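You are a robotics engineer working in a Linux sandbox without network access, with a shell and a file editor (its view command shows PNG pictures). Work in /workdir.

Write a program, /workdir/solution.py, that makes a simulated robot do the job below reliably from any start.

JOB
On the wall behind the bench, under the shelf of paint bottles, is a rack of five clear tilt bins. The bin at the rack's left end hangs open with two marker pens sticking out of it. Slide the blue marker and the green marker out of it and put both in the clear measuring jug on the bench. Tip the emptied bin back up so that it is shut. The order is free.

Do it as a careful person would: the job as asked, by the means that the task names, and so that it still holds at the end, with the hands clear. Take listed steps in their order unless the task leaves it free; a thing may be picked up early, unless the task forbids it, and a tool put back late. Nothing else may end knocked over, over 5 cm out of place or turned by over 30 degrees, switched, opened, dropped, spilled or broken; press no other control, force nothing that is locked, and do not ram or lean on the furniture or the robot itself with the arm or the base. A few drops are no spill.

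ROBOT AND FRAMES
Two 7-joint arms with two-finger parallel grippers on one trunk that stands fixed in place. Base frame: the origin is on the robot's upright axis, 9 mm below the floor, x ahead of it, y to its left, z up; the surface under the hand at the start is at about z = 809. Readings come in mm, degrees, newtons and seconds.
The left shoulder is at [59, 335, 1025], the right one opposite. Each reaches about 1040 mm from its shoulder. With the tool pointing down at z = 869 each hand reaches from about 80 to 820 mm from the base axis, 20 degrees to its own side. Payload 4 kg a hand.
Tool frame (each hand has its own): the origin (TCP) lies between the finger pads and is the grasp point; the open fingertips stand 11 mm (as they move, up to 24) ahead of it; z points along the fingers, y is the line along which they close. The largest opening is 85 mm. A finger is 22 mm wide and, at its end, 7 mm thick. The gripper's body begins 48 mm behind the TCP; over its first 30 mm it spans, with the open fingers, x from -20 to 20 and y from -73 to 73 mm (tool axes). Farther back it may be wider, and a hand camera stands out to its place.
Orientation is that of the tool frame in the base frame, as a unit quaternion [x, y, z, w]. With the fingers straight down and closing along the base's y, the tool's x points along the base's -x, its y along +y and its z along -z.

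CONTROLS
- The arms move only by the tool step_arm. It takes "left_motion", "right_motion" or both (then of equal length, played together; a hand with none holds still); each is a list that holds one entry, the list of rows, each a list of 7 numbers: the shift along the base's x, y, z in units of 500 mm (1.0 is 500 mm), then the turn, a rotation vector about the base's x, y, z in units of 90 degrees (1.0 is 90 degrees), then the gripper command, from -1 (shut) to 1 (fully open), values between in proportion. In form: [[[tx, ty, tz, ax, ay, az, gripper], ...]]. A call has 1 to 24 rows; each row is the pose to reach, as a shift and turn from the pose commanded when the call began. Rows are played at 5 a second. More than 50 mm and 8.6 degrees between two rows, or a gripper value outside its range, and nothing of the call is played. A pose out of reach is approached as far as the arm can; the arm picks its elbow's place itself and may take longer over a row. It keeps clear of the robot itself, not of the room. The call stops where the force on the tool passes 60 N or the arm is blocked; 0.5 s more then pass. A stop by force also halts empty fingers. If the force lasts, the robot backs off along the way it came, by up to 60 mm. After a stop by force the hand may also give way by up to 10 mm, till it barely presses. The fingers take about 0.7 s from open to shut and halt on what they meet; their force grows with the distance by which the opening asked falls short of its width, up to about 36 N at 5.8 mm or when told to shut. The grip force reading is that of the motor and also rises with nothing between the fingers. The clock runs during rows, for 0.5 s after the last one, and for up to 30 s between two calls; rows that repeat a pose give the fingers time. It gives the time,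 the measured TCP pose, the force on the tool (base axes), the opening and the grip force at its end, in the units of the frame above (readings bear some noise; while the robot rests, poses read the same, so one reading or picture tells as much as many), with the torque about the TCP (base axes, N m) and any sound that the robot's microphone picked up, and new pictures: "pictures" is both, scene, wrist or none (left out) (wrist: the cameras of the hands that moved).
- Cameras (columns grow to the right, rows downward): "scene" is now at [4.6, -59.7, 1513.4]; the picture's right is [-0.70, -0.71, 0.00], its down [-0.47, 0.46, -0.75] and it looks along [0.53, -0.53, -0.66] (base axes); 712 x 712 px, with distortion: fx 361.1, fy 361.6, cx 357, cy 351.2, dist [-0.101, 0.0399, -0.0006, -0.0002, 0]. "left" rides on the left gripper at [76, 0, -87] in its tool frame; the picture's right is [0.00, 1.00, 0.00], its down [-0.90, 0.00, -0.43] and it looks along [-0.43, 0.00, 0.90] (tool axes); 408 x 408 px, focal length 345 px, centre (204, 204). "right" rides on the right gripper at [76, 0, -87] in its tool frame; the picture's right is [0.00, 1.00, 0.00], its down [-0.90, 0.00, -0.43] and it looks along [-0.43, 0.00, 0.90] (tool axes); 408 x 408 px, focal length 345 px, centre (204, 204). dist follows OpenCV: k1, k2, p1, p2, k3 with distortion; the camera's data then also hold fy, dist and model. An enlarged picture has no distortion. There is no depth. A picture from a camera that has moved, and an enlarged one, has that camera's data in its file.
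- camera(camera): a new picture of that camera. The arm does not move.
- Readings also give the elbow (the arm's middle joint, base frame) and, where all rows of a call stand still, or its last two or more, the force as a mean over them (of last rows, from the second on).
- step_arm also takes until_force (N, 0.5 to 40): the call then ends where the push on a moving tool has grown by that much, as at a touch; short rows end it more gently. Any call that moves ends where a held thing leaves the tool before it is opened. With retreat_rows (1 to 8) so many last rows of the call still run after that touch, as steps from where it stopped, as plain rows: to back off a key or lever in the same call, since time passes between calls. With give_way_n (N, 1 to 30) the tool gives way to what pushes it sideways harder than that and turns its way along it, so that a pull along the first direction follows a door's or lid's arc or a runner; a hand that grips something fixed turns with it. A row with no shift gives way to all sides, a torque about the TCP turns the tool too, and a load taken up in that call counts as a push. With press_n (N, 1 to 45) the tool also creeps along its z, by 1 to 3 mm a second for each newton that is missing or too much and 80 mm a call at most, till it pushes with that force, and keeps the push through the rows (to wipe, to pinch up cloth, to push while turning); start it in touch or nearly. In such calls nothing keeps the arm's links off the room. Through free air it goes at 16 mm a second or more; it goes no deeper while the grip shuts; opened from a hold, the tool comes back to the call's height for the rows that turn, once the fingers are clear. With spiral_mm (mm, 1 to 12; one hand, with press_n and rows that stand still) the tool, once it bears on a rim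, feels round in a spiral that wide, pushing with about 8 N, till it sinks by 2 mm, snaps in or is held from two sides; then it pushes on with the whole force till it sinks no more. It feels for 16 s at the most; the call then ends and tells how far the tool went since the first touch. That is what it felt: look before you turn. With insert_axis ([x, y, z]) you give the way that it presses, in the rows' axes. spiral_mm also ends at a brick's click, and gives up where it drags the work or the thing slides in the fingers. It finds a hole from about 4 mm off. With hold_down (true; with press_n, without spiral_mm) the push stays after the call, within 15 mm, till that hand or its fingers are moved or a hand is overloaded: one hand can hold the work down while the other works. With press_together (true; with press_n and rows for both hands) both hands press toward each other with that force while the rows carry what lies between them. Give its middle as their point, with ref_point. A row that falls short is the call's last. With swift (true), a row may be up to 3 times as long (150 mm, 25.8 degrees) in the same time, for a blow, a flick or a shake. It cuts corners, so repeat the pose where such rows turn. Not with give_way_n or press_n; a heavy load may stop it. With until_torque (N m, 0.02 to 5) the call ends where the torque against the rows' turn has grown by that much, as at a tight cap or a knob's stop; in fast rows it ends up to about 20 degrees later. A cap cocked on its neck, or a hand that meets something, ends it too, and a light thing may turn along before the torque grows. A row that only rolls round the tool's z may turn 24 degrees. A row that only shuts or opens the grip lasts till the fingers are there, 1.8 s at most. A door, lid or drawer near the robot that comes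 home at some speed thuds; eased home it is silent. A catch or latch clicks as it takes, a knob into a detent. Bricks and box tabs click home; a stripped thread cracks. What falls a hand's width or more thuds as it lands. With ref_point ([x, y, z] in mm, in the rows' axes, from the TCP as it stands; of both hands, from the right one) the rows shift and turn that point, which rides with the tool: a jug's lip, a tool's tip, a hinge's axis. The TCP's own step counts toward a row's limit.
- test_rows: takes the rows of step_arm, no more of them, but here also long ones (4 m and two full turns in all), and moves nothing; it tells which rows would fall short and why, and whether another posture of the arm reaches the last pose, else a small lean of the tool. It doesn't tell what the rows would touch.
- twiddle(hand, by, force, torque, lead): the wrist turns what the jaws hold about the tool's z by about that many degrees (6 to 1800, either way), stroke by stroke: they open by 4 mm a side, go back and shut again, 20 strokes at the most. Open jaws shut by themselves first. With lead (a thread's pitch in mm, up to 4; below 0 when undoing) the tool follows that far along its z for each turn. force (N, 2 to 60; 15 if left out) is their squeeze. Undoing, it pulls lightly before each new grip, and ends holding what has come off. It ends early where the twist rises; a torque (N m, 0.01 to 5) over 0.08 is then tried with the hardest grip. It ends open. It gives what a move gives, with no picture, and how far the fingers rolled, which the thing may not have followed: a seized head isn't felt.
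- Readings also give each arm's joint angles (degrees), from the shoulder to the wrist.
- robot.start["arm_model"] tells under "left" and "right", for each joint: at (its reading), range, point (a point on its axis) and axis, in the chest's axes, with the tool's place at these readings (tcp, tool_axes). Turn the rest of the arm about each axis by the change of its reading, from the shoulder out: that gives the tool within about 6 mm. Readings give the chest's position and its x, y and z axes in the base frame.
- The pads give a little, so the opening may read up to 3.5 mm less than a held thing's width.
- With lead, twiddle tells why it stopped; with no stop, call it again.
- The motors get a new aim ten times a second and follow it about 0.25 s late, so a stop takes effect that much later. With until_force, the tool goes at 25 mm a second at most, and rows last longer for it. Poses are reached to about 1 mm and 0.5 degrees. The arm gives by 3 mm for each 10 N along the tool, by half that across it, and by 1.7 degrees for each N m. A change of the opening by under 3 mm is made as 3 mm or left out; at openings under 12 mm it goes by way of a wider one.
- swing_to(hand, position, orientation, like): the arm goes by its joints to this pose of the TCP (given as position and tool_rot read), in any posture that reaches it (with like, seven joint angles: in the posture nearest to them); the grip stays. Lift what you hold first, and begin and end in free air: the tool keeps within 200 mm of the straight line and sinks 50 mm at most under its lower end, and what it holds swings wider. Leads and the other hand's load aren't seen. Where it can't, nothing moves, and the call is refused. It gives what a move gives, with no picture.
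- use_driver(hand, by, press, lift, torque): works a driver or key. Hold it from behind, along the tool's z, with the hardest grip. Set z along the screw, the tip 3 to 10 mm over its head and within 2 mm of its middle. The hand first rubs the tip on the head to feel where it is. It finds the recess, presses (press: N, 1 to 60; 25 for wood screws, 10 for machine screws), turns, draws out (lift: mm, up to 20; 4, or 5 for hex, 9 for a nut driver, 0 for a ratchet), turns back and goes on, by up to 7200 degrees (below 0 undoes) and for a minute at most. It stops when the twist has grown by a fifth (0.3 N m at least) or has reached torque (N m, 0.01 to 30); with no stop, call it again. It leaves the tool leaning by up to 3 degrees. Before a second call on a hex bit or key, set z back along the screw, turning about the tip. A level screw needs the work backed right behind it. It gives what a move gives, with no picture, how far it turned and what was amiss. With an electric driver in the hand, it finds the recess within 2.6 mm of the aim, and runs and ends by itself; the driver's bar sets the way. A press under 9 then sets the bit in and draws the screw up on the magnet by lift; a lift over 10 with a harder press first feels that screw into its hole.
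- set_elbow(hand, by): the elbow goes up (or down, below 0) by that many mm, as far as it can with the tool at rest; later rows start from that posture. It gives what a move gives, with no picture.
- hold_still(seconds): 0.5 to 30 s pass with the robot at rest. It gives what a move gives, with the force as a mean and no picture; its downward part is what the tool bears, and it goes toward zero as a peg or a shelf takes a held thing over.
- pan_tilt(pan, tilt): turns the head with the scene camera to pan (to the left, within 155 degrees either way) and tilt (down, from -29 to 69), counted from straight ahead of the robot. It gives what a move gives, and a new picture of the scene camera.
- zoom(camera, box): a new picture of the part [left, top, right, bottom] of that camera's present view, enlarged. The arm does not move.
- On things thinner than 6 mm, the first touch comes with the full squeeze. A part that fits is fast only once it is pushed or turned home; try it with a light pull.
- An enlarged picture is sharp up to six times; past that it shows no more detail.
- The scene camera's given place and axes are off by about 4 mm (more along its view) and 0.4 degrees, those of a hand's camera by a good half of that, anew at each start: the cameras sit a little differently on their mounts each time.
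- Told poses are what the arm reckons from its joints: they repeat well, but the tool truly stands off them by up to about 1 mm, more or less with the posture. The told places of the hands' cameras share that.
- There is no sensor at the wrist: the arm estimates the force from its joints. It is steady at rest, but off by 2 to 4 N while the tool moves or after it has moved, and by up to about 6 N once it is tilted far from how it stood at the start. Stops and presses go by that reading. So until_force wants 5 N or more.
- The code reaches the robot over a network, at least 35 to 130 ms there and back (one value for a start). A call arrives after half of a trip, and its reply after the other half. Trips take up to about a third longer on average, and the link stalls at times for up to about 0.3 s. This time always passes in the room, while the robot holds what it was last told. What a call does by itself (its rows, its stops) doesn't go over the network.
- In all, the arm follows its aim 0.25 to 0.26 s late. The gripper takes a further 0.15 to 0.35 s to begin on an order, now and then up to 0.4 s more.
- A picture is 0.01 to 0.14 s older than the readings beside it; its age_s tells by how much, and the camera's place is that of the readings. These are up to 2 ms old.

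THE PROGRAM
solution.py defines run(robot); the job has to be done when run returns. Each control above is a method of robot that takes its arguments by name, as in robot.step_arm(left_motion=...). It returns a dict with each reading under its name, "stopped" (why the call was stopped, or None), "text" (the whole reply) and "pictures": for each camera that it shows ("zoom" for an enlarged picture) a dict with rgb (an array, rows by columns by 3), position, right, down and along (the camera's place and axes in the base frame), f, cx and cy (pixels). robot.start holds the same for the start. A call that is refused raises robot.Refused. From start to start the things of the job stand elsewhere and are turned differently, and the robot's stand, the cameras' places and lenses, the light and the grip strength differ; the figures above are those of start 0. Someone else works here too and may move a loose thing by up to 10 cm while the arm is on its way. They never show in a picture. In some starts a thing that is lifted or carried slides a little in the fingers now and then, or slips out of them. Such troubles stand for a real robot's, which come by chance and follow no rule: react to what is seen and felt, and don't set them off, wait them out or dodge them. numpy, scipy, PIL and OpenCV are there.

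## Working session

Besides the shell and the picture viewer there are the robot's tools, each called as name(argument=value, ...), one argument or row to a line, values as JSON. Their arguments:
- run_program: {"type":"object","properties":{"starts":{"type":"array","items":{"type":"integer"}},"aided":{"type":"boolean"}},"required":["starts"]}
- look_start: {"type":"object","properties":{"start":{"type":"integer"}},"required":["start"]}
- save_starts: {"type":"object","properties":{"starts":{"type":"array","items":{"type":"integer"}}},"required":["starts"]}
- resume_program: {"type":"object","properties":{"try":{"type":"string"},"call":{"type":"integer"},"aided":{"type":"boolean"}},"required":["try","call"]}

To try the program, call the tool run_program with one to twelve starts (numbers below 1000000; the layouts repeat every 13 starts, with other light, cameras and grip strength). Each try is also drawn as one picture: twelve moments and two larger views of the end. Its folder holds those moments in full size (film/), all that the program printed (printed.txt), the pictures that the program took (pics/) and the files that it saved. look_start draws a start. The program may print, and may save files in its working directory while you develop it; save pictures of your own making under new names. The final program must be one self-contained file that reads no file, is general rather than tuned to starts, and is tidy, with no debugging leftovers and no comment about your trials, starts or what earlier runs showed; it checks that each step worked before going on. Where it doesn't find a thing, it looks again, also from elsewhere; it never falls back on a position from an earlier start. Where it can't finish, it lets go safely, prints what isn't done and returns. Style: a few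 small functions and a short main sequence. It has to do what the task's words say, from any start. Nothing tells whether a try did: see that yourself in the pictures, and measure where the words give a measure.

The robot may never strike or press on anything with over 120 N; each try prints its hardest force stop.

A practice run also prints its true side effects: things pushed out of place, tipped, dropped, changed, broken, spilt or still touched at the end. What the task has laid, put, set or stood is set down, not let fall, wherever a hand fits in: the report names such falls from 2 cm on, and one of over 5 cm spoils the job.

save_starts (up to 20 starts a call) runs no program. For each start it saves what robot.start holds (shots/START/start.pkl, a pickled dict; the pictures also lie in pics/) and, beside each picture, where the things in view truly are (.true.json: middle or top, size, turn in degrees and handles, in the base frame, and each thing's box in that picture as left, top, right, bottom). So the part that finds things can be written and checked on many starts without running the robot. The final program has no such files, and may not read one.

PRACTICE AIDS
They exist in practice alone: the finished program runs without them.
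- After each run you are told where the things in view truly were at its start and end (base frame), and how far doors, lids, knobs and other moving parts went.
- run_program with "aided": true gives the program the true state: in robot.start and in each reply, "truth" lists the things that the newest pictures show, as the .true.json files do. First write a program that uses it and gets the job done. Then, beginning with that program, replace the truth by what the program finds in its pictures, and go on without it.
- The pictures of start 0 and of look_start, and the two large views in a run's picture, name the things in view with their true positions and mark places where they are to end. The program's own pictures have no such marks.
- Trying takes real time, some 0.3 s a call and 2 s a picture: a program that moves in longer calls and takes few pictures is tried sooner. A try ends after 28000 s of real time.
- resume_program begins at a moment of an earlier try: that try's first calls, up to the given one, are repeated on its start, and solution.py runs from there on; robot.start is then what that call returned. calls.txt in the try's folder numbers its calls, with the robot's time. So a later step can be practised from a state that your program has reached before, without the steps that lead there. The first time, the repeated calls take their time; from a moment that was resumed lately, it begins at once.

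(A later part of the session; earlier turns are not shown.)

run_program(
  starts=[400,401,402,403,404,405,406,407,408,409,410,411],
)

```text
start 400: the program ran to its end; ended at 106 s after 67 calls; force stops 0; side effects: none; picture: runs/027_start400/film.png
truly, at the start (base frame, mm): marker pen middle [729.0, 356.0, 1166.0], turned 0.0 degrees; measuring jug middle [409.0, 299.0, 870.0], turned -169.0 degrees; marker pen middle [729.0, 306.0, 1166.0], turned 0.0 degrees; first confetti bin middle [765.0, 331.0, 1145.0], turned to 38.0 degrees (shut 0.0, open 38.0); drying cabinet door middle [523.0, 227.0, 918.0], turned to 0.0 degrees (shut 0.0, open 115.0); battery pack middle [400.0, -371.0, 828.0], turned -80.0 degrees; filled resin mold middle [299.0, -232.0, 803.0], turned -6.0 degrees; misprinted card middle [295.0, 498.0, 798.0], turned -90.0 degrees; wet watercolor card middle [297.0, 158.0, 798.0], turned -90.0 degrees; resin lamp start key middle [654.0, -210.0, 891.0], slid to -0.0 (shut 0.0, open 4.0); filled resin mold middle [298.0, -132.0, 803.0], turned 0.0 degrees; kraft gift bag middle [456.0, -631.0, 888.0]; drying cabinet start key middle [529.0, 43.0, 897.0], slid to -0.0 (shut 0.0, open 4.0); mug press clamp lever middle [674.0, 556.0, 972.0], turned to 0.0 degrees (shut 0.0, open 50.0); drying cabinet middle [662.0, 193.0, 917.0], turned -90.0 degrees; first mica bin middle [794.0, 206.0, 1139.0], turned to -0.0 degrees (shut 0.0, open 38.0)
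truly, at the end (base frame, mm): marker pen middle [421.0, 299.0, 866.0], turned 68.0 degrees; measuring jug middle [409.0, 299.0, 870.0], turned -169.0 degrees; marker pen middle [431.0, 278.0, 873.0], turned 42.0 degrees; first confetti bin middle [793.0, 331.0, 1139.0], turned to -0.0 degrees (shut 0.0, open 38.0); glitter jar middle [791.0, 334.0, 1382.0], turned -105.0 degrees; mica jar middle [802.0, 231.0, 1130.0], turned -106.0 degrees; first mica bin middle [794.0, 206.0, 1139.0], turned to -0.0 degrees (shut 0.0, open 38.0); glitter jar middle [789.0, 271.0, 1382.0], turned -110.0 degrees; mica jar middle [803.0, 181.0, 1130.0], turned -93.0 degrees; glitter jar middle [792.0, 208.0, 1382.0], turned -101.0 degrees; acrylic paint bottle middle [790.0, 440.0, 1407.0], turned -89.0 degrees; battery pack middle [400.0, -371.0, 828.0], turned -80.0 degrees; acrylic paint bottle middle [789.0, 485.0, 1407.0], turned -78.0 degrees; glitter jar middle [791.0, 147.0, 1382.0], turned -94.0 degrees; flock jar middle [803.0, 106.0, 1130.0], turned -97.0 degrees; drying cabinet door middle [523.0, 227.0, 918.0], turned to 0.0 degrees (shut 0.0, open 115.0)
truly, parts that move: first confetti bin turns from 0 (shut) to 38 (open) degrees: 38 at the start, -0 to 38 on the way, -0 at the end; drying cabinet door turns from 0 (shut) to 115 (open) degrees: 0 at the start, 0 to 0 on the way, 0 at the end; resin lamp start key slides from 0 (shut) to 4 (open) mm: -0 at the start, -0 to -0 on the way, -0 at the end; drying cabinet start key slides from 0 (shut) to 4 (open) mm: -0 at the start, -0 to -0 on the way, -0 at the end; mug press clamp lever turns from 0 (shut) to 50 (open) degrees: 0 at the start, 0 to 0 on the way, 0 at the end; first mica bin turns from 0 (shut) to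 38 (open) degrees: -0 at the start, -0 to -0 on the way, -0 at the end; resin lamp tray slides from 0 (shut) to 105 (open) mm: 0 at the start, 0 to 0 on the way, 0 at the end; first flock bin turns from 0 (shut) to 38 (open) degrees: -0 at the start, -0 to -0 on the way, -0 at the end

start 401: the program ran to its end; ended at 109 s after 68 calls; force stops 0; side effects: none; picture: runs/027_start401/film.png
truly, at the start (base frame, mm): marker pen middle [807.0, 7.0, 1175.0], turned 2.0 degrees; measuring jug middle [485.0, -9.0, 879.0], turned 106.0 degrees; marker pen middle [809.0, -43.0, 1175.0], turned 2.0 degrees; first confetti bin middle [844.0, -17.0, 1154.0], turned to 38.0 degrees (shut 0.0, open 38.0); wrapped mug blank middle [365.0, 309.0, 854.0], turned -88.0 degrees; drying cabinet start key middle [615.0, -311.0, 906.0], slid to -0.0 (shut 0.0, open 4.0); misprinted card middle [361.0, 439.0, 807.0], turned -88.0 degrees; wet watercolor card middle [380.0, -201.0, 807.0], turned -88.0 degrees; filled resin mold middle [389.0, -491.0, 812.0], turned 1.0 degrees; drying cabinet door middle [604.0, -127.0, 927.0], turned to 0.0 degrees (shut 0.0, open 115.0); misprinted card middle [370.0, 139.0, 807.0], turned -88.0 degrees; filled resin mold middle [392.0, -591.0, 812.0], turned -5.0 degrees; heat press heat dial middle [643.0, 547.0, 904.0], turned to 0.0 degrees (shut 0.0, open 180.0); mug press clamp lever middle [748.0, 205.0, 981.0], turned to 0.0 degrees (shut 0.0, open 50.0); coaster blank middle [355.0, 619.0, 808.0], turned -1.0 degrees; drying cabinet middle [744.0, -157.0, 926.0], turned -88.0 degrees
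truly, at the end (base frame, mm): marker pen middle [481.0, -18.0, 876.0], turned -36.0 degrees; measuring jug middle [484.0, -9.0, 879.0], turned 106.0 degrees; marker pen middle [482.0, -47.0, 881.0], turned -40.0 degrees; first confetti bin middle [872.0, -16.0, 1148.0], turned to -0.0 degrees (shut 0.0, open 38.0); glitter jar middle [869.0, -14.0, 1391.0], turned -103.0 degrees; first mica bin middle [876.0, -141.0, 1148.0], turned to -0.0 degrees (shut 0.0, open 38.0); mica jar middle [884.0, -116.0, 1139.0], turned -105.0 degrees; glitter jar middle [870.0, -77.0, 1391.0], turned -109.0 degrees; mica jar middle [885.0, -166.0, 1139.0], turned -91.0 degrees; glitter jar middle [874.0, -139.0, 1391.0], turned -100.0 degrees; acrylic paint bottle middle [866.0, 92.0, 1416.0], turned -88.0 degrees; acrylic paint bottle middle [864.0, 137.0, 1416.0], turned -76.0 degrees; glitter jar middle [875.0, -201.0, 1391.0], turned -93.0 degrees; flock jar middle [888.0, -241.0, 1139.0], turned -96.0 degrees; drying cabinet door middle [604.0, -127.0, 927.0], turned to 0.0 degrees (shut 0.0, open 115.0); first flock bin middle [879.0, -266.0, 1148.0], turned to -0.0 degrees (shut 0.0, open 38.0)
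truly, parts that move: first confetti bin turns from 0 (shut) to 38 (open) degrees: 38 at the start, -0 to 38 on the way, -0 at the end; drying cabinet start key slides from 0 (shut) to 4 (open) mm: -0 at the start, -0 to -0 on the way, -0 at the end; drying cabinet door turns from 0 (shut) to 115 (open) degrees: 0 at the start, 0 to 0 on the way, 0 at the end; heat press heat dial turns from 0 (shut) to 180 (open) degrees: 0 at the start, 0 to 0 on the way, 0 at the end; mug press clamp lever turns from 0 (shut) to 50 (open) degrees: 0 at the start, 0 to 0 on the way, 0 at the end; first mica bin turns from 0 (shut) to 38 (open) degrees: -0 at the start, -0 to -0 on the way, -0 at the end; first flock bin turns from 0 (shut) to 38 (open) degrees: -0 at the start, -0 to -0 on the way, -0 at the end; mug press power switch turns from 0 (shut) to 40 (open) degrees: -0 at the start, -0 to -0 on the way, -0 at the end

start 402: the program ran to its end; ended at 106 s after 67 calls; force stops 0; side effects: none; picture: runs/027_start402/film.png
truly, at the start (base frame, mm): marker pen middle [690.0, -654.0, 1160.0], turned -7.0 degrees; measuring jug middle [406.0, -463.0, 864.0], turned -118.0 degrees; marker pen middle [684.0, -704.0, 1160.0], turned -7.0 degrees; first confetti bin middle [722.0, -683.0, 1139.0], turned to 38.0 degrees (shut 0.0, open 38.0); heat press top platen middle [637.0, 72.0, 895.0], turned to -0.8 degrees (shut 0.0, open 62.0); heat press middle [680.0, 19.0, 856.0], turned -97.0 degrees; heat press power switch middle [694.0, -86.0, 886.0], turned to -0.0 degrees (shut 0.0, open 40.0); acrylic paint bottle middle [818.0, -75.0, 1401.0], turned -90.0 degrees; wet watercolor card middle [237.0, -798.0, 792.0], turned -97.0 degrees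; heat press plug middle [881.0, -128.0, 922.0], turned -97.0 degrees; heat press heat dial middle [606.0, -96.0, 889.0], turned to 0.0 degrees (shut 0.0, open 180.0); drying cabinet door middle [469.0, -758.0, 912.0], turned to 0.0 degrees (shut 0.0, open 115.0); acrylic paint bottle middle [813.0, -121.0, 1401.0], turned -95.0 degrees; misprinted card middle [276.0, -460.0, 792.0], turned -97.0 degrees; heat press cord middle [821.0, -114.0, 815.0]; acrylic paint bottle middle [809.0, -167.0, 1401.0], turned -104.0 degrees
truly, at the end (base frame, mm): marker pen middle [397.0, -443.0, 865.0], turned -1.0 degrees; measuring jug middle [403.0, -461.0, 864.0], turned -121.0 degrees; marker pen middle [410.0, -461.0, 862.0], turned 12.0 degrees; first confetti bin middle [750.0, -687.0, 1133.0], turned to -0.0 degrees (shut 0.0, open 38.0); glitter jar middle [748.0, -684.0, 1376.0], turned -112.0 degrees; mica jar middle [748.0, -787.0, 1124.0], turned -113.0 degrees; first mica bin middle [736.0, -811.0, 1133.0], turned to -0.0 degrees (shut 0.0, open 38.0); glitter jar middle [739.0, -746.0, 1376.0], turned -117.0 degrees; heat press top platen middle [637.0, 72.0, 895.0], turned to -0.8 degrees (shut 0.0, open 62.0); mica jar middle [742.0, -837.0, 1124.0], turned -100.0 degrees; glitter jar middle [735.0, -809.0, 1376.0], turned -108.0 degrees; acrylic paint bottle middle [761.0, -578.0, 1401.0], turned -96.0 degrees; acrylic paint bottle middle [765.0, -534.0, 1401.0], turned -85.0 degrees; glitter jar middle [726.0, -870.0, 1376.0], turned -101.0 degrees; heat press middle [680.0, 19.0, 856.0], turned -97.0 degrees; flock jar middle [733.0, -911.0, 1124.0], turned -104.0 degrees
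truly, parts that move: first confetti bin turns from 0 (shut) to 38 (open) degrees: 38 at the start, -0 to 38 on the way, -0 at the end; heat press top platen turns from 0 (shut) to 62 (open) degrees: -0.8 at the start, -0.8 to -0.8 on the way, -0.8 at the end; heat press power switch turns from 0 (shut) to 40 (open) degrees: -0 at the start, -0 to -0 on the way, -0 at the end; heat press heat dial turns from 0 (shut) to 180 (open) degrees: 0 at the start, 0 to 0 on the way, 0 at the end; drying cabinet door turns from 0 (shut) to 115 (open) degrees: 0 at the start, 0 to 0 on the way, 0 at the end; mug press clamp lever turns from 0 (shut) to 50 (open) degrees: 0 at the start, 0 to 0 on the way, 0 at the end; first mica bin turns from 0 (shut) to 38 (open) degrees: -0 at the start, -0 to -0 on the way, -0 at the end; first flock bin turns from 0 (shut) to 38 (open) degrees: -0 at the start, -0 to -0 on the way, -0 at the end

start 403: the program ran to its end; ended at 106 s after 67 calls; force stops 0; side effects: none; picture: runs/027_start403/film.png
truly, at the start (base frame, mm): marker pen middle [847.0, 176.0, 1160.0], turned -5.0 degrees; measuring jug middle [513.0, 225.0, 864.0], turned -103.0 degrees; marker pen middle [843.0, 126.0, 1160.0], turned -5.0 degrees; first confetti bin middle [880.0, 148.0, 1140.0], turned to 38.0 degrees (shut 0.0, open 38.0); filled resin mold middle [363.0, -368.0, 798.0], turned -11.0 degrees; filled resin mold middle [372.0, -269.0, 798.0], turned -6.0 degrees; misprinted card middle [428.0, 359.0, 792.0], turned -95.0 degrees; wrapped mug blank middle [444.0, 528.0, 840.0], turned -95.0 degrees; battery pack middle [451.0, -517.0, 823.0], turned -85.0 degrees; drying cabinet start key middle [618.0, -117.0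, 892.0], slid to -0.0 (shut 0.0, open 4.0); resin lamp start key middle [719.0, -380.0, 885.0], slid to -0.0 (shut 0.0, open 4.0); drying cabinet door middle [629.0, 67.0, 912.0], turned to 0.0 degrees (shut 0.0, open 115.0)
truly, at the end (base frame, mm): marker pen middle [512.0, 241.0, 860.0], turned 22.0 degrees; measuring jug middle [513.0, 225.0, 864.0], turned -103.0 degrees; marker pen middle [505.0, 216.0, 867.0], turned 3.0 degrees; first confetti bin middle [908.0, 145.0, 1133.0], turned to -0.0 degrees (shut 0.0, open 38.0); glitter jar middle [906.0, 148.0, 1377.0], turned -110.0 degrees; glitter jar middle [899.0, 85.0, 1377.0], turned -115.0 degrees; mica jar middle [908.0, 45.0, 1124.0], turned -112.0 degrees; first mica bin middle [897.0, 21.0, 1133.0], turned to -0.0 degrees (shut 0.0, open 38.0); mica jar middle [904.0, -5.0, 1124.0], turned -98.0 degrees; acrylic paint bottle middle [916.0, 253.0, 1402.0], turned -94.0 degrees; glitter jar middle [896.0, 22.0, 1377.0], turned -107.0 degrees; acrylic paint bottle middle [919.0, 298.0, 1402.0], turned -83.0 degrees; glitter jar middle [889.0, -38.0, 1377.0], turned -99.0 degrees; acrylic paint bottle middle [924.0, 344.0, 1402.0], turned -101.0 degrees; filled resin mold middle [363.0, -368.0, 798.0], turned -11.0 degrees; flock jar middle [897.0, -80.0, 1124.0], turned -103.0 degrees
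truly, parts that move: first confetti bin turns from 0 (shut) to 38 (open) degrees: 38 at the start, -0 to 38 on the way, -0 at the end; drying cabinet start key slides from 0 (shut) to 4 (open) mm: -0 at the start, -0 to -0 on the way, -0 at the end; resin lamp start key slides from 0 (shut) to 4 (open) mm: -0 at the start, -0 to -0 on the way, -0 at the end; drying cabinet door turns from 0 (shut) to 115 (open) degrees: 0 at the start, 0 to 0 on the way, 0 at the end; first mica bin turns from 0 (shut) to 38 (open) degrees: -0 at the start, -0 to -0 on the way, -0 at the end; first flock bin turns from 0 (shut) to 38 (open) degrees: -0 at the start, -0 to -0 on the way, -0 at the end; mug press clamp lever turns from 0 (shut) to 50 (open) degrees: 0 at the start, 0 to 0 on the way, 0 at the end; mug press power switch turns from 0 (shut) to 40 (open) degrees: -0 at the start, -0 to -0 on the way, -0 at the end

start 404: the program ran to its end; ended at 105 s after 67 calls; force stops 0; side effects: none; picture: runs/027_start404/film.png
truly, at the start (base frame, mm): marker pen middle [781.0, -510.0, 1178.0], turned -39.0 degrees; measuring jug middle [472.0, -311.0, 882.0], turned -63.0 degrees; marker pen middle [749.0, -549.0, 1178.0], turned -39.0 degrees; first confetti bin middle [793.0, -552.0, 1158.0], turned to 38.0 degrees (shut 0.0, open 38.0); filled resin mold middle [139.0, -613.0, 816.0], turned -40.0 degrees; filled resin mold middle [75.0, -691.0, 816.0], turned -45.0 degrees; drying cabinet start key middle [427.0, -625.0, 910.0], slid to -0.0 (shut 0.0, open 4.0); battery pack middle [65.0, -863.0, 841.0], turned -119.0 degrees; resin lamp start key middle [363.0, -899.0, 903.0], slid to -0.0 (shut 0.0, open 4.0); resin lamp tray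 middle [389.0, -869.0, 834.0], slid to 0.0 (shut 0.0, open 105.0); resin lamp middle [412.0, -887.0, 855.0], turned -129.0 degrees; first chalk bin middle [499.0, -958.0, 1151.0], turned to -0.0 degrees (shut 0.0, open 38.0); wet watercolor card middle [321.0, -388.0, 810.0], turned -129.0 degrees; chalk jar middle [522.0, -944.0, 1142.0], turned -105.0 degrees
truly, at the end (base frame, mm): marker pen middle [467.0, -286.0, 877.0], turned -94.0 degrees; measuring jug middle [471.0, -310.0, 882.0], turned -63.0 degrees; marker pen middle [450.0, -300.0, 879.0], turned -124.0 degrees; first confetti bin middle [814.0, -570.0, 1151.0], turned to -0.0 degrees (shut 0.0, open 38.0); glitter jar middle [814.0, -567.0, 1395.0], turned -144.0 degrees; first mica bin middle [736.0, -667.0, 1151.0], turned to -0.0 degrees (shut 0.0, open 38.0); mica jar middle [758.0, -653.0, 1142.0], turned -146.0 degrees; glitter jar middle [773.0, -614.0, 1395.0], turned -149.0 degrees; mica jar middle [727.0, -692.0, 1142.0], turned -132.0 degrees; glitter jar middle [735.0, -665.0, 1395.0], turned -141.0 degrees; acrylic paint bottle middle [881.0, -485.0, 1420.0], turned -128.0 degrees; glitter jar middle [696.0, -712.0, 1395.0], turned -133.0 degrees; acrylic paint bottle middle [909.0, -449.0, 1420.0], turned -117.0 degrees; flock jar middle [679.0, -750.0, 1142.0], turned -137.0 degrees; drying cabinet door middle [539.0, -479.0, 930.0], turned to 0.0 degrees (shut 0.0, open 115.0); first flock bin middle [657.0, -764.0, 1151.0], turned to -0.0 degrees (shut 0.0, open 38.0)
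truly, parts that move: first confetti bin turns from 0 (shut) to 38 (open) degrees: 38 at the start, -0 to 38 on the way, -0 at the end; drying cabinet start key slides from 0 (shut) to 4 (open) mm: -0 at the start, -0 to -0 on the way, -0 at the end; resin lamp start key slides from 0 (shut) to 4 (open) mm: -0 at the start, -0 to -0 on the way, -0 at the end; resin lamp tray slides from 0 (shut) to 105 (open) mm: 0 at the start, 0 to 0 on the way, 0 at the end; first chalk bin turns from 0 (shut) to 38 (open) degrees: -0 at the start, -0 to -0 on the way, -0 at the end; drying cabinet door turns from 0 (shut) to 115 (open) degrees: 0 at the start, 0 to 0 on the way, 0 at the end; first mica bin turns from 0 (shut) to 38 (open) degrees: -0 at the start, -0 to -0 on the way, -0 at the end; first flock bin turns from 0 (shut) to 38 (open) degrees: -0 at the start, -0 to -0 on the way, -0 at the end

start 405: the program ran to its end; ended at 105 s after 70 calls; force stops 0; side effects: none; picture: runs/027_start405/film.png
truly, at the start (base frame, mm): measuring jug middle [210.0, -604.0, 879.0], turned -95.0 degrees; first confetti bin middle [181.0, -981.0, 1154.0], turned to 38.0 degrees (shut 0.0, open 38.0); drying cabinet door middle [96.0, -731.0, 927.0], turned to 0.0 degrees (shut 0.0, open 115.0); drying cabinet start key middle [-88.0, -723.0, 906.0], slid to -0.0 (shut 0.0, open 4.0); drying cabinet middle [52.0, -867.0, 926.0], turned 176.0 degrees; first mica bin middle [55.0, -1000.0, 1148.0], turned to -0.0 degrees (shut 0.0, open 38.0); first flock bin middle [-70.0, -991.0, 1148.0], turned to -0.0 degrees (shut 0.0, open 38.0); flock jar middle [-46.0, -1001.0, 1139.0], turned 168.0 degrees; flock jar middle [-96.0, -998.0, 1139.0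], turned 155.0 degrees; wet watercolor card middle [45.0, -501.0, 807.0], turned 176.0 degrees; sand jar middle [-170.0, -992.0, 1139.0], turned 174.0 degrees; first sand bin middle [-195.0, -982.0, 1148.0], turned to -0.0 degrees (shut 0.0, open 38.0); glitter jar middle [-5.0, -993.0, 1391.0], turned 172.0 degrees; sand jar middle [-220.0, -989.0, 1139.0], turned -164.0 degrees; mug press clamp lever middle [412.0, -908.0, 981.0], turned to 0.0 degrees (shut 0.0, open 50.0)
truly, at the end (base frame, mm): marker pen middle [215.0, -582.0, 873.0], turned -139.0 degrees; measuring jug middle [210.0, -604.0, 879.0], turned -95.0 degrees; marker pen middle [192.0, -573.0, 879.0], turned -142.0 degrees; first confetti bin middle [179.0, -1009.0, 1148.0], turned to -0.0 degrees (shut 0.0, open 38.0); glitter jar middle [182.0, -1006.0, 1391.0], turned 161.0 degrees; glitter jar middle [119.0, -1000.0, 1391.0], turned 156.0 degrees; first mica bin middle [55.0, -1000.0, 1148.0], turned to -0.0 degrees (shut 0.0, open 38.0); mica jar middle [79.0, -1010.0, 1139.0], turned 159.0 degrees; glitter jar middle [56.0, -998.0, 1391.0], turned 164.0 degrees; mica jar middle [29.0, -1007.0, 1139.0], turned 173.0 degrees; acrylic paint bottle middle [288.0, -1014.0, 1416.0], turned 177.0 degrees; acrylic paint bottle middle [332.0, -1017.0, 1416.0], turned -172.0 degrees; glitter jar middle [-5.0, -993.0, 1391.0], turned 172.0 degrees; flock jar middle [-46.0, -1001.0, 1139.0], turned 168.0 degrees; acrylic paint bottle middle [379.0, -1020.0, 1416.0], turned 170.0 degrees; drying cabinet door middle [96.0, -731.0, 927.0], turned to 0.0 degrees (shut 0.0, open 115.0)
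truly, parts that move: first confetti bin turns from 0 (shut) to 38 (open) degrees: 38 at the start, -0 to 38 on the way, -0 at the end; drying cabinet door turns from 0 (shut) to 115 (open) degrees: 0 at the start, 0 to 0 on the way, 0 at the end; drying cabinet start key slides from 0 (shut) to 4 (open) mm: -0 at the start, -0 to -0 on the way, -0 at the end; first mica bin turns from 0 (shut) to 38 (open) degrees: -0 at the start, -0 to -0 on the way, -0 at the end; first flock bin turns from 0 (shut) to 38 (open) degrees: -0 at the start, -0 to -0 on the way, -0 at the end; first sand bin turns from 0 (shut) to 38 (open) degrees: -0 at the start, -0 to -0 on the way, -0 at the end; mug press clamp lever turns from 0 (shut) to 50 (open) degrees: 0 at the start, 0 to 0 on the way, 0 at the end

start 406: the program ran to its end; ended at 108 s after 67 calls; force stops 0; side effects: none; picture: runs/027_start406/film.png
truly, at the start (base frame, mm): marker pen middle [613.0, -736.0, 1162.0], turned -42.0 degrees; measuring jug middle [299.0, -506.0, 866.0], turned 30.0 degrees; marker pen middle [579.0, -774.0, 1162.0], turned -42.0 degrees; first confetti bin middle [623.0, -779.0, 1141.0], turned to 38.0 degrees (shut 0.0, open 38.0); misprinted card middle [385.0, -340.0, 794.0], turned -132.0 degrees; wrapped mug blank middle [499.0, -213.0, 841.0], turned -132.0 degrees; drying cabinet door middle [373.0, -694.0, 914.0], turned to 0.0 degrees (shut 0.0, open 115.0)
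truly, at the end (base frame, mm): marker pen middle [296.0, -509.0, 863.0], turned -92.0 degrees; measuring jug middle [299.0, -506.0, 866.0], turned 30.0 degrees; marker pen middle [273.0, -499.0, 867.0], turned -109.0 degrees; first confetti bin middle [644.0, -797.0, 1135.0], turned to -0.0 degrees (shut 0.0, open 38.0); glitter jar middle [643.0, -794.0, 1378.0], turned -147.0 degrees; mica jar middle [584.0, -878.0, 1126.0], turned -148.0 degrees; first mica bin middle [561.0, -891.0, 1135.0], turned to -0.0 degrees (shut 0.0, open 38.0); glitter jar middle [600.0, -840.0, 1378.0], turned -152.0 degrees; mica jar middle [551.0, -915.0, 1126.0], turned -135.0 degrees; glitter jar middle [561.0, -889.0, 1378.0], turned -143.0 degrees; acrylic paint bottle middle [714.0, -715.0, 1403.0], turned -131.0 degrees; acrylic paint bottle middle [743.0, -681.0, 1403.0], turned -120.0 degrees; glitter jar middle [519.0, -934.0, 1378.0], turned -136.0 degrees; flock jar middle [501.0, -971.0, 1126.0], turned -139.0 degrees; drying cabinet door middle [373.0, -694.0, 914.0], turned to 0.0 degrees (shut 0.0, open 115.0); acrylic paint bottle middle [774.0, -646.0, 1403.0], turned -137.0 degrees
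truly, parts that move: first confetti bin turns from 0 (shut) to 38 (open) degrees: 38 at the start, -0 to 38 on the way, -0 at the end; drying cabinet door turns from 0 (shut) to 115 (open) degrees: 0 at the start, 0 to 0 on the way, 0 at the end; first mica bin turns from 0 (shut) to 38 (open) degrees: -0 at the start, -0 to -0 on the way, -0 at the end; first flock bin turns from 0 (shut) to 38 (open) degrees: -0 at the start, -0 to -0 on the way, -0 at the end; mug press clamp lever turns from 0 (shut) to 50 (open) degrees: 0 at the start, 0 to 0 on the way, 0 at the end; mug press power switch turns from 0 (shut) to 40 (open) degrees: -0 at the start, -0 to -0 on the way, -0 at the end

start 407: the program ran to its end; ended at 115 s after 70 calls; force stops 0; side effects: none; picture: runs/027_start407/film.png
truly, at the start (base frame, mm): marker pen middle [826.0, -517.0, 1167.0], turned 3.0 degrees; measuring jug middle [473.0, -552.0, 871.0], turned 122.0 degrees; marker pen middle [828.0, -567.0, 1167.0], turned 3.0 degrees; first confetti bin middle [863.0, -540.0, 1147.0], turned to 38.0 degrees (shut 0.0, open 38.0); heat press top platen middle [651.0, 189.0, 902.0], turned to -0.8 degrees (shut 0.0, open 62.0); wrapped mug blank middle [377.0, -226.0, 847.0], turned -87.0 degrees; misprinted card middle [385.0, -395.0, 799.0], turned -87.0 degrees; heat press heat dial middle [649.0, 19.0, 896.0], turned to 0.0 degrees (shut 0.0, open 180.0); coaster blank middle [352.0, 234.0, 801.0], turned 4.0 degrees; heat press middle [702.0, 145.0, 864.0], turned -87.0 degrees; coaster blank middle [360.0, 84.0, 801.0], turned 1.0 degrees; heat press power switch middle [734.0, 44.0, 893.0], turned to -0.0 degrees (shut 0.0, open 40.0); misprinted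 card middle [369.0, -96.0, 799.0], turned -87.0 degrees; mug press clamp lever middle [762.0, -320.0, 973.0], turned to 0.0 degrees (shut 0.0, open 50.0)
truly, at the end (base frame, mm): marker pen middle [467.0, -557.0, 872.0], turned 15.0 degrees; measuring jug middle [472.0, -553.0, 871.0], turned 122.0 degrees; marker pen middle [469.0, -581.0, 873.0], turned 9.0 degrees; first confetti bin middle [891.0, -539.0, 1140.0], turned to -0.0 degrees (shut 0.0, open 38.0); glitter jar middle [888.0, -537.0, 1384.0], turned -102.0 degrees; mica jar middle [905.0, -638.0, 1131.0], turned -104.0 degrees; first mica bin middle [897.0, -664.0, 1140.0], turned to -0.0 degrees (shut 0.0, open 38.0); glitter jar middle [890.0, -599.0, 1384.0], turned -107.0 degrees; heat press top platen middle [651.0, 189.0, 902.0], turned to -0.8 degrees (shut 0.0, open 62.0); mica jar middle [908.0, -688.0, 1131.0], turned -90.0 degrees; glitter jar middle [896.0, -662.0, 1384.0], turned -99.0 degrees; acrylic paint bottle middle [883.0, -430.0, 1409.0], turned -86.0 degrees; acrylic paint bottle middle [879.0, -386.0, 1409.0], turned -75.0 degrees; glitter jar middle [898.0, -723.0, 1384.0], turned -91.0 degrees; flock jar middle [911.0, -763.0, 1131.0], turned -95.0 degrees; drying cabinet door middle [626.0, -656.0, 919.0], turned to 0.0 degrees (shut 0.0, open 115.0)
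truly, parts that move: first confetti bin turns from 0 (shut) to 38 (open) degrees: 38 at the start, -0 to 38 on the way, -0 at the end; heat press top platen turns from 0 (shut) to 62 (open) degrees: -0.8 at the start, -0.8 to -0.8 on the way, -0.8 at the end; heat press heat dial turns from 0 (shut) to 180 (open) degrees: 0 at the start, 0 to 0 on the way, 0 at the end; heat press power switch turns from 0 (shut) to 40 (open) degrees: -0 at the start, -0 to -0 on the way, -0 at the end; mug press clamp lever turns from 0 (shut) to 50 (open) degrees: 0 at the start, 0 to 0 on the way, 0 at the end; first mica bin turns from 0 (shut) to 38 (open) degrees: -0 at the start, -0 to -0 on the way, -0 at the end; first flock bin turns from 0 (shut) to 38 (open) degrees: -0 at the start, -0 to -0 on the way, -0 at the end; drying cabinet door turns from 0 (shut) to 115 (open) degrees: 0 at the start, 0 to 0 on the way, 0 at the end

start 408: the program ran to its end; ended at 110 s after 67 calls; force stops 0; side effects: none; picture: runs/027_start408/film.png
truly, at the start (base frame, mm): marker pen middle [607.0, -709.0, 1171.0], turned -43.0 degrees; measuring jug middle [261.0, -442.0, 875.0], turned -29.0 degrees; marker pen middle [573.0, -746.0, 1171.0], turned -43.0 degrees; first confetti bin middle [616.0, -751.0, 1151.0], turned to 38.0 degrees (shut 0.0, open 38.0); drying cabinet start key middle [247.0, -800.0, 903.0], slid to -0.0 (shut 0.0, open 4.0); drying cabinet door middle [368.0, -662.0, 923.0], turned to 0.0 degrees (shut 0.0, open 115.0); wet watercolor card middle [157.0, -557.0, 803.0], turned -133.0 degrees; drying cabinet middle [446.0, -782.0, 923.0], turned -133.0 degrees; filled resin mold middle [-41.0, -770.0, 809.0], turned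 -44.0 degrees; first flock bin middle [467.0, -954.0, 1144.0], turned to -0.0 degrees (shut 0.0, open 38.0); flock jar middle [490.0, -942.0, 1135.0], turned -140.0 degrees; flock jar middle [456.0, -978.0, 1135.0], turned -154.0 degrees; first mica bin middle [552.0, -862.0, 1144.0], turned to -0.0 degrees (shut 0.0, open 38.0); mica jar middle [541.0, -887.0, 1135.0], turned -136.0 degrees; first sand bin middle [382.0, -1046.0, 1144.0], turned to -0.0 degrees (shut 0.0, open 38.0); sand jar middle [405.0, -1033.0, 1135.0], turned -135.0 degrees
truly, at the end (base frame, mm): marker pen middle [249.0, -431.0, 872.0], turned -143.0 degrees; measuring jug middle [261.0, -442.0, 875.0], turned -29.0 degrees; marker pen middle [232.0, -418.0, 878.0], turned -87.0 degrees; first confetti bin middle [637.0, -771.0, 1144.0], turned to -0.0 degrees (shut 0.0, open 38.0); glitter jar middle [636.0, -767.0, 1388.0], turned -148.0 degrees; first mica bin middle [552.0, -862.0, 1144.0], turned to -0.0 degrees (shut 0.0, open 38.0); glitter jar middle [593.0, -812.0, 1388.0], turned -153.0 degrees; mica jar middle [575.0, -850.0, 1135.0], turned -150.0 degrees; mica jar middle [541.0, -887.0, 1135.0], turned -136.0 degrees; glitter jar middle [552.0, -860.0, 1388.0], turned -144.0 degrees; acrylic paint bottle middle [709.0, -690.0, 1413.0], turned -132.0 degrees; acrylic paint bottle middle [739.0, -656.0, 1413.0], turned -121.0 degrees; glitter jar middle [509.0, -904.0, 1388.0], turned -137.0 degrees; flock jar middle [490.0, -942.0, 1135.0], turned -140.0 degrees; acrylic paint bottle middle [771.0, -622.0, 1413.0], turned -138.0 degrees; drying cabinet door middle [368.0, -662.0, 923.0], turned to 0.0 degrees (shut 0.0, open 115.0)
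truly, parts that move: first confetti bin turns from 0 (shut) to 38 (open) degrees: 38 at the start, -0 to 38 on the way, -0 at the end; drying cabinet start key slides from 0 (shut) to 4 (open) mm: -0 at the start, -0 to -0 on the way, -0 at the end; drying cabinet door turns from 0 (shut) to 115 (open) degrees: 0 at the start, 0 to 0 on the way, 0 at the end; first flock bin turns from 0 (shut) to 38 (open) degrees: -0 at the start, -0 to -0 on the way, -0 at the end; first mica bin turns from 0 (shut) to 38 (open) degrees: -0 at the start, -0 to -0 on the way, -0 at the end; first sand bin turns from 0 (shut) to 38 (open) degrees: -0 at the start, -0 to -0 on the way, -0 at the end; mug press clamp lever turns from 0 (shut) to 50 (open) degrees: 0 at the start, 0 to 0 on the way, 0 at the end; mug press power switch turns from 0 (shut) to 40 (open) degrees: -0 at the start, -0 to -0 on the way, -0 at the end

start 409: the program ran to its end; ended at 117 s after 68 calls; force stops 0; side effects: none; picture: runs/027_start409/film.png
truly, at the start (base frame, mm): marker pen middle [879.0, 93.0, 1166.0], turned -4.0 degrees; measuring jug middle [525.0, 117.0, 870.0], turned 85.0 degrees; marker pen middle [876.0, 43.0, 1166.0], turned -4.0 degrees; first confetti bin middle [913.0, 65.0, 1146.0], turned to 38.0 degrees (shut 0.0, open 38.0); wrapped mug blank middle [467.0, 434.0, 846.0], turned -94.0 degrees; filled resin mold middle [417.0, -365.0, 804.0], turned -4.0 degrees; misprinted card middle [456.0, 264.0, 798.0], turned -94.0 degrees; filled resin mold middle [410.0, -464.0, 804.0], turned -10.0 degrees; drying cabinet start key middle [658.0, -206.0, 898.0], slid to -0.0 (shut 0.0, open 4.0); misprinted card middle [474.0, 564.0, 798.0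], turned -94.0 degrees; wet watercolor card middle [435.0, -75.0, 798.0], turned -93.0 degrees; battery pack middle [502.0, -610.0, 829.0], turned -84.0 degrees
truly, at the end (base frame, mm): marker pen middle [517.0, 114.0, 868.0], turned 25.0 degrees; measuring jug middle [525.0, 117.0, 870.0], turned 85.0 degrees; marker pen middle [514.0, 87.0, 871.0], turned -28.0 degrees; first confetti bin middle [941.0, 64.0, 1139.0], turned to -0.0 degrees (shut 0.0, open 38.0); glitter jar middle [939.0, 66.0, 1383.0], turned -108.0 degrees; first mica bin middle [934.0, -61.0, 1139.0], turned to -0.0 degrees (shut 0.0, open 38.0); mica jar middle [944.0, -37.0, 1130.0], turned -110.0 degrees; glitter jar middle [934.0, 4.0, 1383.0], turned -114.0 degrees; mica jar middle [941.0, -87.0, 1130.0], turned -96.0 degrees; glitter jar middle [932.0, -60.0, 1383.0], turned -105.0 degrees; acrylic paint bottle middle [946.0, 172.0, 1408.0], turned -93.0 degrees; acrylic paint bottle middle [948.0, 217.0, 1408.0], turned -82.0 degrees; glitter jar middle [927.0, -120.0, 1383.0], turned -98.0 degrees; flock jar middle [936.0, -162.0, 1130.0], turned -101.0 degrees; drying cabinet door middle [665.0, -23.0, 918.0], turned to 0.0 degrees (shut 0.0, open 115.0); first flock bin middle [926.0, -186.0, 1139.0], turned to -0.0 degrees (shut 0.0, open 38.0)
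truly, parts that move: first confetti bin turns from 0 (shut) to 38 (open) degrees: 38 at the start, -0 to 38 on the way, -0 at the end; drying cabinet start key slides from 0 (shut) to 4 (open) mm: -0 at the start, -0 to -0 on the way, -0 at the end; first mica bin turns from 0 (shut) to 38 (open) degrees: -0 at the start, -0 to -0 on the way, -0 at the end; first flock bin turns from 0 (shut) to 38 (open) degrees: -0 at the start, -0 to -0 on the way, -0 at the end; drying cabinet door turns from 0 (shut) to 115 (open) degrees: 0 at the start, 0 to 0 on the way, 0 at the end; mug press clamp lever turns from 0 (shut) to 50 (open) degrees: 0 at the start, 0 to 0 on the way, 0 at the end; mug press power switch turns from 0 (shut) to 40 (open) degrees: -0 at the start, -0 to -0 on the way, -0 at the end

start 410: the program ran to its end; ended at 103 s after 67 calls; force stops 0; side effects: none; picture: runs/027_start410/film.png
truly, at the start (base frame, mm): marker pen middle [716.0, 265.0, 1176.0], turned 6.0 degrees; measuring jug middle [419.0, 378.0, 880.0], turned 108.0 degrees; marker pen middle [721.0, 215.0, 1176.0], turned 6.0 degrees; first confetti bin middle [754.0, 244.0, 1156.0], turned to 38.0 degrees (shut 0.0, open 38.0); filled resin mold middle [343.0, -360.0, 814.0], turned -1.0 degrees; filled resin mold middle [333.0, -261.0, 814.0], turned 5.0 degrees; mug press clamp lever middle [643.0, 459.0, 983.0], turned to 0.0 degrees (shut 0.0, open 50.0); drying cabinet door middle [523.0, 117.0, 928.0], turned to 0.0 degrees (shut 0.0, open 115.0); misprinted card middle [270.0, 366.0, 808.0], turned -84.0 degrees; battery pack middle [457.0, -490.0, 839.0], turned -74.0 degrees; wrapped mug blank middle [254.0, 535.0, 856.0], turned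 -84.0 degrees; mug press power switch middle [642.0, 414.0, 864.0], turned to -0.0 degrees (shut 0.0, open 40.0); drying cabinet start key middle [546.0, -66.0, 908.0], slid to -0.0 (shut 0.0, open 4.0); resin lamp start key middle [694.0, -305.0, 901.0], slid to -0.0 (shut 0.0, open 4.0); mug press middle [630.0, 533.0, 868.0], turned -84.0 degrees; resin lamp tray middle [691.0, -265.0, 832.0], slid to 0.0 (shut 0.0, open 105.0)
truly, at the end (base frame, mm): marker pen middle [413.0, 356.0, 881.0], turned 49.0 degrees; measuring jug middle [419.0, 378.0, 880.0], turned 107.0 degrees; marker pen middle [431.0, 342.0, 883.0], turned 70.0 degrees; first confetti bin middle [782.0, 246.0, 1149.0], turned to -0.0 degrees (shut 0.0, open 38.0); glitter jar middle [779.0, 249.0, 1393.0], turned -99.0 degrees; first mica bin middle [794.0, 122.0, 1149.0], turned to -0.0 degrees (shut 0.0, open 38.0); mica jar middle [801.0, 148.0, 1140.0], turned -101.0 degrees; glitter jar middle [784.0, 186.0, 1393.0], turned -105.0 degrees; mica jar middle [806.0, 98.0, 1140.0], turned -87.0 degrees; glitter jar middle [793.0, 123.0, 1393.0], turned -96.0 degrees; acrylic paint bottle middle [769.0, 354.0, 1418.0], turned -84.0 degrees; acrylic paint bottle middle [763.0, 399.0, 1418.0], turned -72.0 degrees; filled resin mold middle [343.0, -360.0, 814.0], turned -1.0 degrees; glitter jar middle [798.0, 63.0, 1393.0], turned -89.0 degrees; filled resin mold middle [333.0, -261.0, 814.0], turned 5.0 degrees; flock jar middle [813.0, 23.0, 1140.0], turned -92.0 degrees
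truly, parts that move: first confetti bin turns from 0 (shut) to 38 (open) degrees: 38 at the start, -0 to 38 on the way, -0 at the end; mug press clamp lever turns from 0 (shut) to 50 (open) degrees: 0 at the start, 0 to 0 on the way, 0 at the end; drying cabinet door turns from 0 (shut) to 115 (open) degrees: 0 at the start, 0 to 0 on the way, 0 at the end; mug press power switch turns from 0 (shut) to 40 (open) degrees: -0 at the start, -0 to -0 on the way, -0 at the end; drying cabinet start key slides from 0 (shut) to 4 (open) mm: -0 at the start, -0 to -0 on the way, -0 at the end; resin lamp start key slides from 0 (shut) to 4 (open) mm: -0 at the start, -0 to -0 on the way, -0 at the end; resin lamp tray slides from 0 (shut) to 105 (open) mm: 0 at the start, 0 to 0 on the way, 0 at the end; first mica bin turns from 0 (shut) to 38 (open) degrees: -0 at the start, -0 to -0 on the way, -0 at the end

start 411: the program ran to its end; ended at 102 s after 67 calls; force stops 0; side effects: none; picture: runs/027_start411/film.png
truly, at the start (base frame, mm): marker pen middle [535.0, 789.0, 1171.0], turned 47.0 degrees; measuring jug middle [297.0, 483.0, 875.0], turned 161.0 degrees; marker pen middle [571.0, 755.0, 1171.0], turned 47.0 degrees; first confetti bin middle [578.0, 798.0, 1150.0], turned to 38.0 degrees (shut 0.0, open 38.0); wrapped mug blank middle [9.0, 690.0, 850.0], turned -43.0 degrees; mug press clamp lever middle [353.0, 887.0, 977.0], turned to 0.0 degrees (shut 0.0, open 50.0); misprinted card middle [133.0, 573.0, 803.0], turned -43.0 degrees; drying cabinet door middle [487.0, 551.0, 923.0], turned to 0.0 degrees (shut 0.0, open 115.0); mug press power switch middle [382.0, 853.0, 859.0], turned to -0.0 degrees (shut 0.0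, open 40.0); mug press middle [295.0, 935.0, 862.0], turned -43.0 degrees; staple strip middle [569.0, -489.0, 806.0], turned -143.0 degrees; misprinted card middle [-86.0, 778.0, 803.0], turned -43.0 degrees; mug press heater jaw middle [233.0, 993.0, 864.0], slid to -0.0 (shut 0.0, open 5.0); booklet pages middle [452.0, -613.0, 803.0], turned -135.0 degrees
truly, at the end (base frame, mm): marker pen middle [311.0, 473.0, 871.0], turned 127.0 degrees; measuring jug middle [297.0, 483.0, 875.0], turned 161.0 degrees; marker pen middle [339.0, 469.0, 879.0], turned 118.0 degrees; first confetti bin middle [597.0, 818.0, 1144.0], turned to -0.0 degrees (shut 0.0, open 38.0); glitter jar middle [594.0, 818.0, 1387.0], turned -58.0 degrees; glitter jar middle [638.0, 774.0, 1387.0], turned -63.0 degrees; first mica bin middle [688.0, 733.0, 1144.0], turned to -0.0 degrees (shut 0.0, open 38.0); mica jar middle [676.0, 757.0, 1135.0], turned -60.0 degrees; glitter jar middle [686.0, 733.0, 1387.0], turned -55.0 degrees; mica jar middle [712.0, 722.0, 1135.0], turned -46.0 degrees; acrylic paint bottle middle [516.0, 891.0, 1412.0], turned -42.0 degrees; acrylic paint bottle middle [483.0, 921.0, 1412.0], turned -31.0 degrees; glitter jar middle [730.0, 690.0, 1387.0], turned -48.0 degrees; flock jar middle [767.0, 671.0, 1135.0], turned -51.0 degrees; drying cabinet door middle [487.0, 551.0, 923.0], turned to 0.0 degrees (shut 0.0, open 115.0); acrylic paint bottle middle [450.0, 953.0, 1412.0], turned -49.0 degrees
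truly, parts that move: first confetti bin turns from 0 (shut) to 38 (open) degrees: 38 at the start, -0 to 38 on the way, -0 at the end; mug press clamp lever turns from 0 (shut) to 50 (open) degrees: 0 at the start, 0 to 0 on the way, 0 at the end; drying cabinet door turns from 0 (shut) to 115 (open) degrees: 0 at the start, 0 to 0 on the way, 0 at the end; mug press power switch turns from 0 (shut) to 40 (open) degrees: -0 at the start, -0 to -0 on the way, -0 at the end; mug press heater jaw slides from 0 (shut) to 5 (open) mm: -0 at the start, -0 to -0 on the way, -0 at the end; first mica bin turns from 0 (shut) to 38 (open) degrees: -0 at the start, -0 to -0 on the way, -0 at the end; first flock bin turns from 0 (shut) to 38 (open) degrees: -0 at the start, -0 to -0 on the way, -0 at the end; drying cabinet start key slides from 0 (shut) to 4 (open) mm: -0 at the start, -0 to -0 on the way, -0 at the end
```

```bash
cd /workdir && for d in runs/027_start*; do echo "$d printed: [$(cat $d/printed.txt)]"; done; cmp main.py solution.py && echo same; grep -nE "open\(|pickle|imwrite|\.save|truth" solution.py; tail -n 80 runs/027_start411/calls.txt | cut -c1-170
```

```text
runs/027_start400 printed: []
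runs/027_start401 printed: []
runs/027_start402 printed: []
runs/027_start403 printed: []
runs/027_start404 printed: []
runs/027_start405 printed: []
runs/027_start406 printed: []
runs/027_start407 printed: []
runs/027_start408 printed: []
runs/027_start409 printed: []
runs/027_start410 printed: []
runs/027_start411 printed: []
same
1 1.2 s pan_tilt
2 1.3 s zoom
3 7.8 s swing_to
4 10.5 s step_arm
5 10.6 s camera
6 11.6 s step_arm
7 11.7 s camera
8 12.7 s step_arm
9 12.8 s camera
10 15.5 s step_arm
11 15.6 s camera
12 18.5 s step_arm
13 18.5 s camera
14 19.5 s step_arm
15 19.6 s camera
16 19.7 s test_rows
17 21.2 s step_arm
18 27.0 s step_arm
19 28.6 s step_arm
20 30.5 s step_arm
21 33.2 s step_arm
22 35.2 s step_arm
23 35.2 s camera
24 35.4 s test_rows
25 36.6 s step_arm
26 44.3 s step_arm
27 44.4 s camera
28 46.5 s step_arm
29 48.6 s step_arm
30 50.1 s step_arm
31 50.2 s camera
32 51.2 s step_arm
33 51.3 s camera
34 52.1 s step_arm
35 52.2 s camera
36 54.9 s step_arm
37 54.9 s camera
38 55.9 s step_arm
39 56.0 s camera
40 56.1 s test_rows
41 57.6 s step_arm
42 63.4 s step_arm
43 65.0 s step_arm
44 67.0 s step_arm
45 69.6 s step_arm
46 70.8 s step_arm
47 70.8 s camera
48 71.0 s test_rows
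49 72.2 s step_arm
50 79.6 s step_arm
51 79.7 s camera
52 81.1 s step_arm
53 83.2 s step_arm
54 85.1 s step_arm
55 85.2 s camera
56 86.2 s step_arm
57 86.2 s camera
58 87.0 s step_arm
59 87.1 s camera
60 89.4 s step_arm
61 89.5 s test_rows
62 92.6 s step_arm
63 93.4 s step_arm
64 99.0 s step_arm
65 100.2 s step_arm
66 101.4 s step_arm
67 101.5 s camera
```

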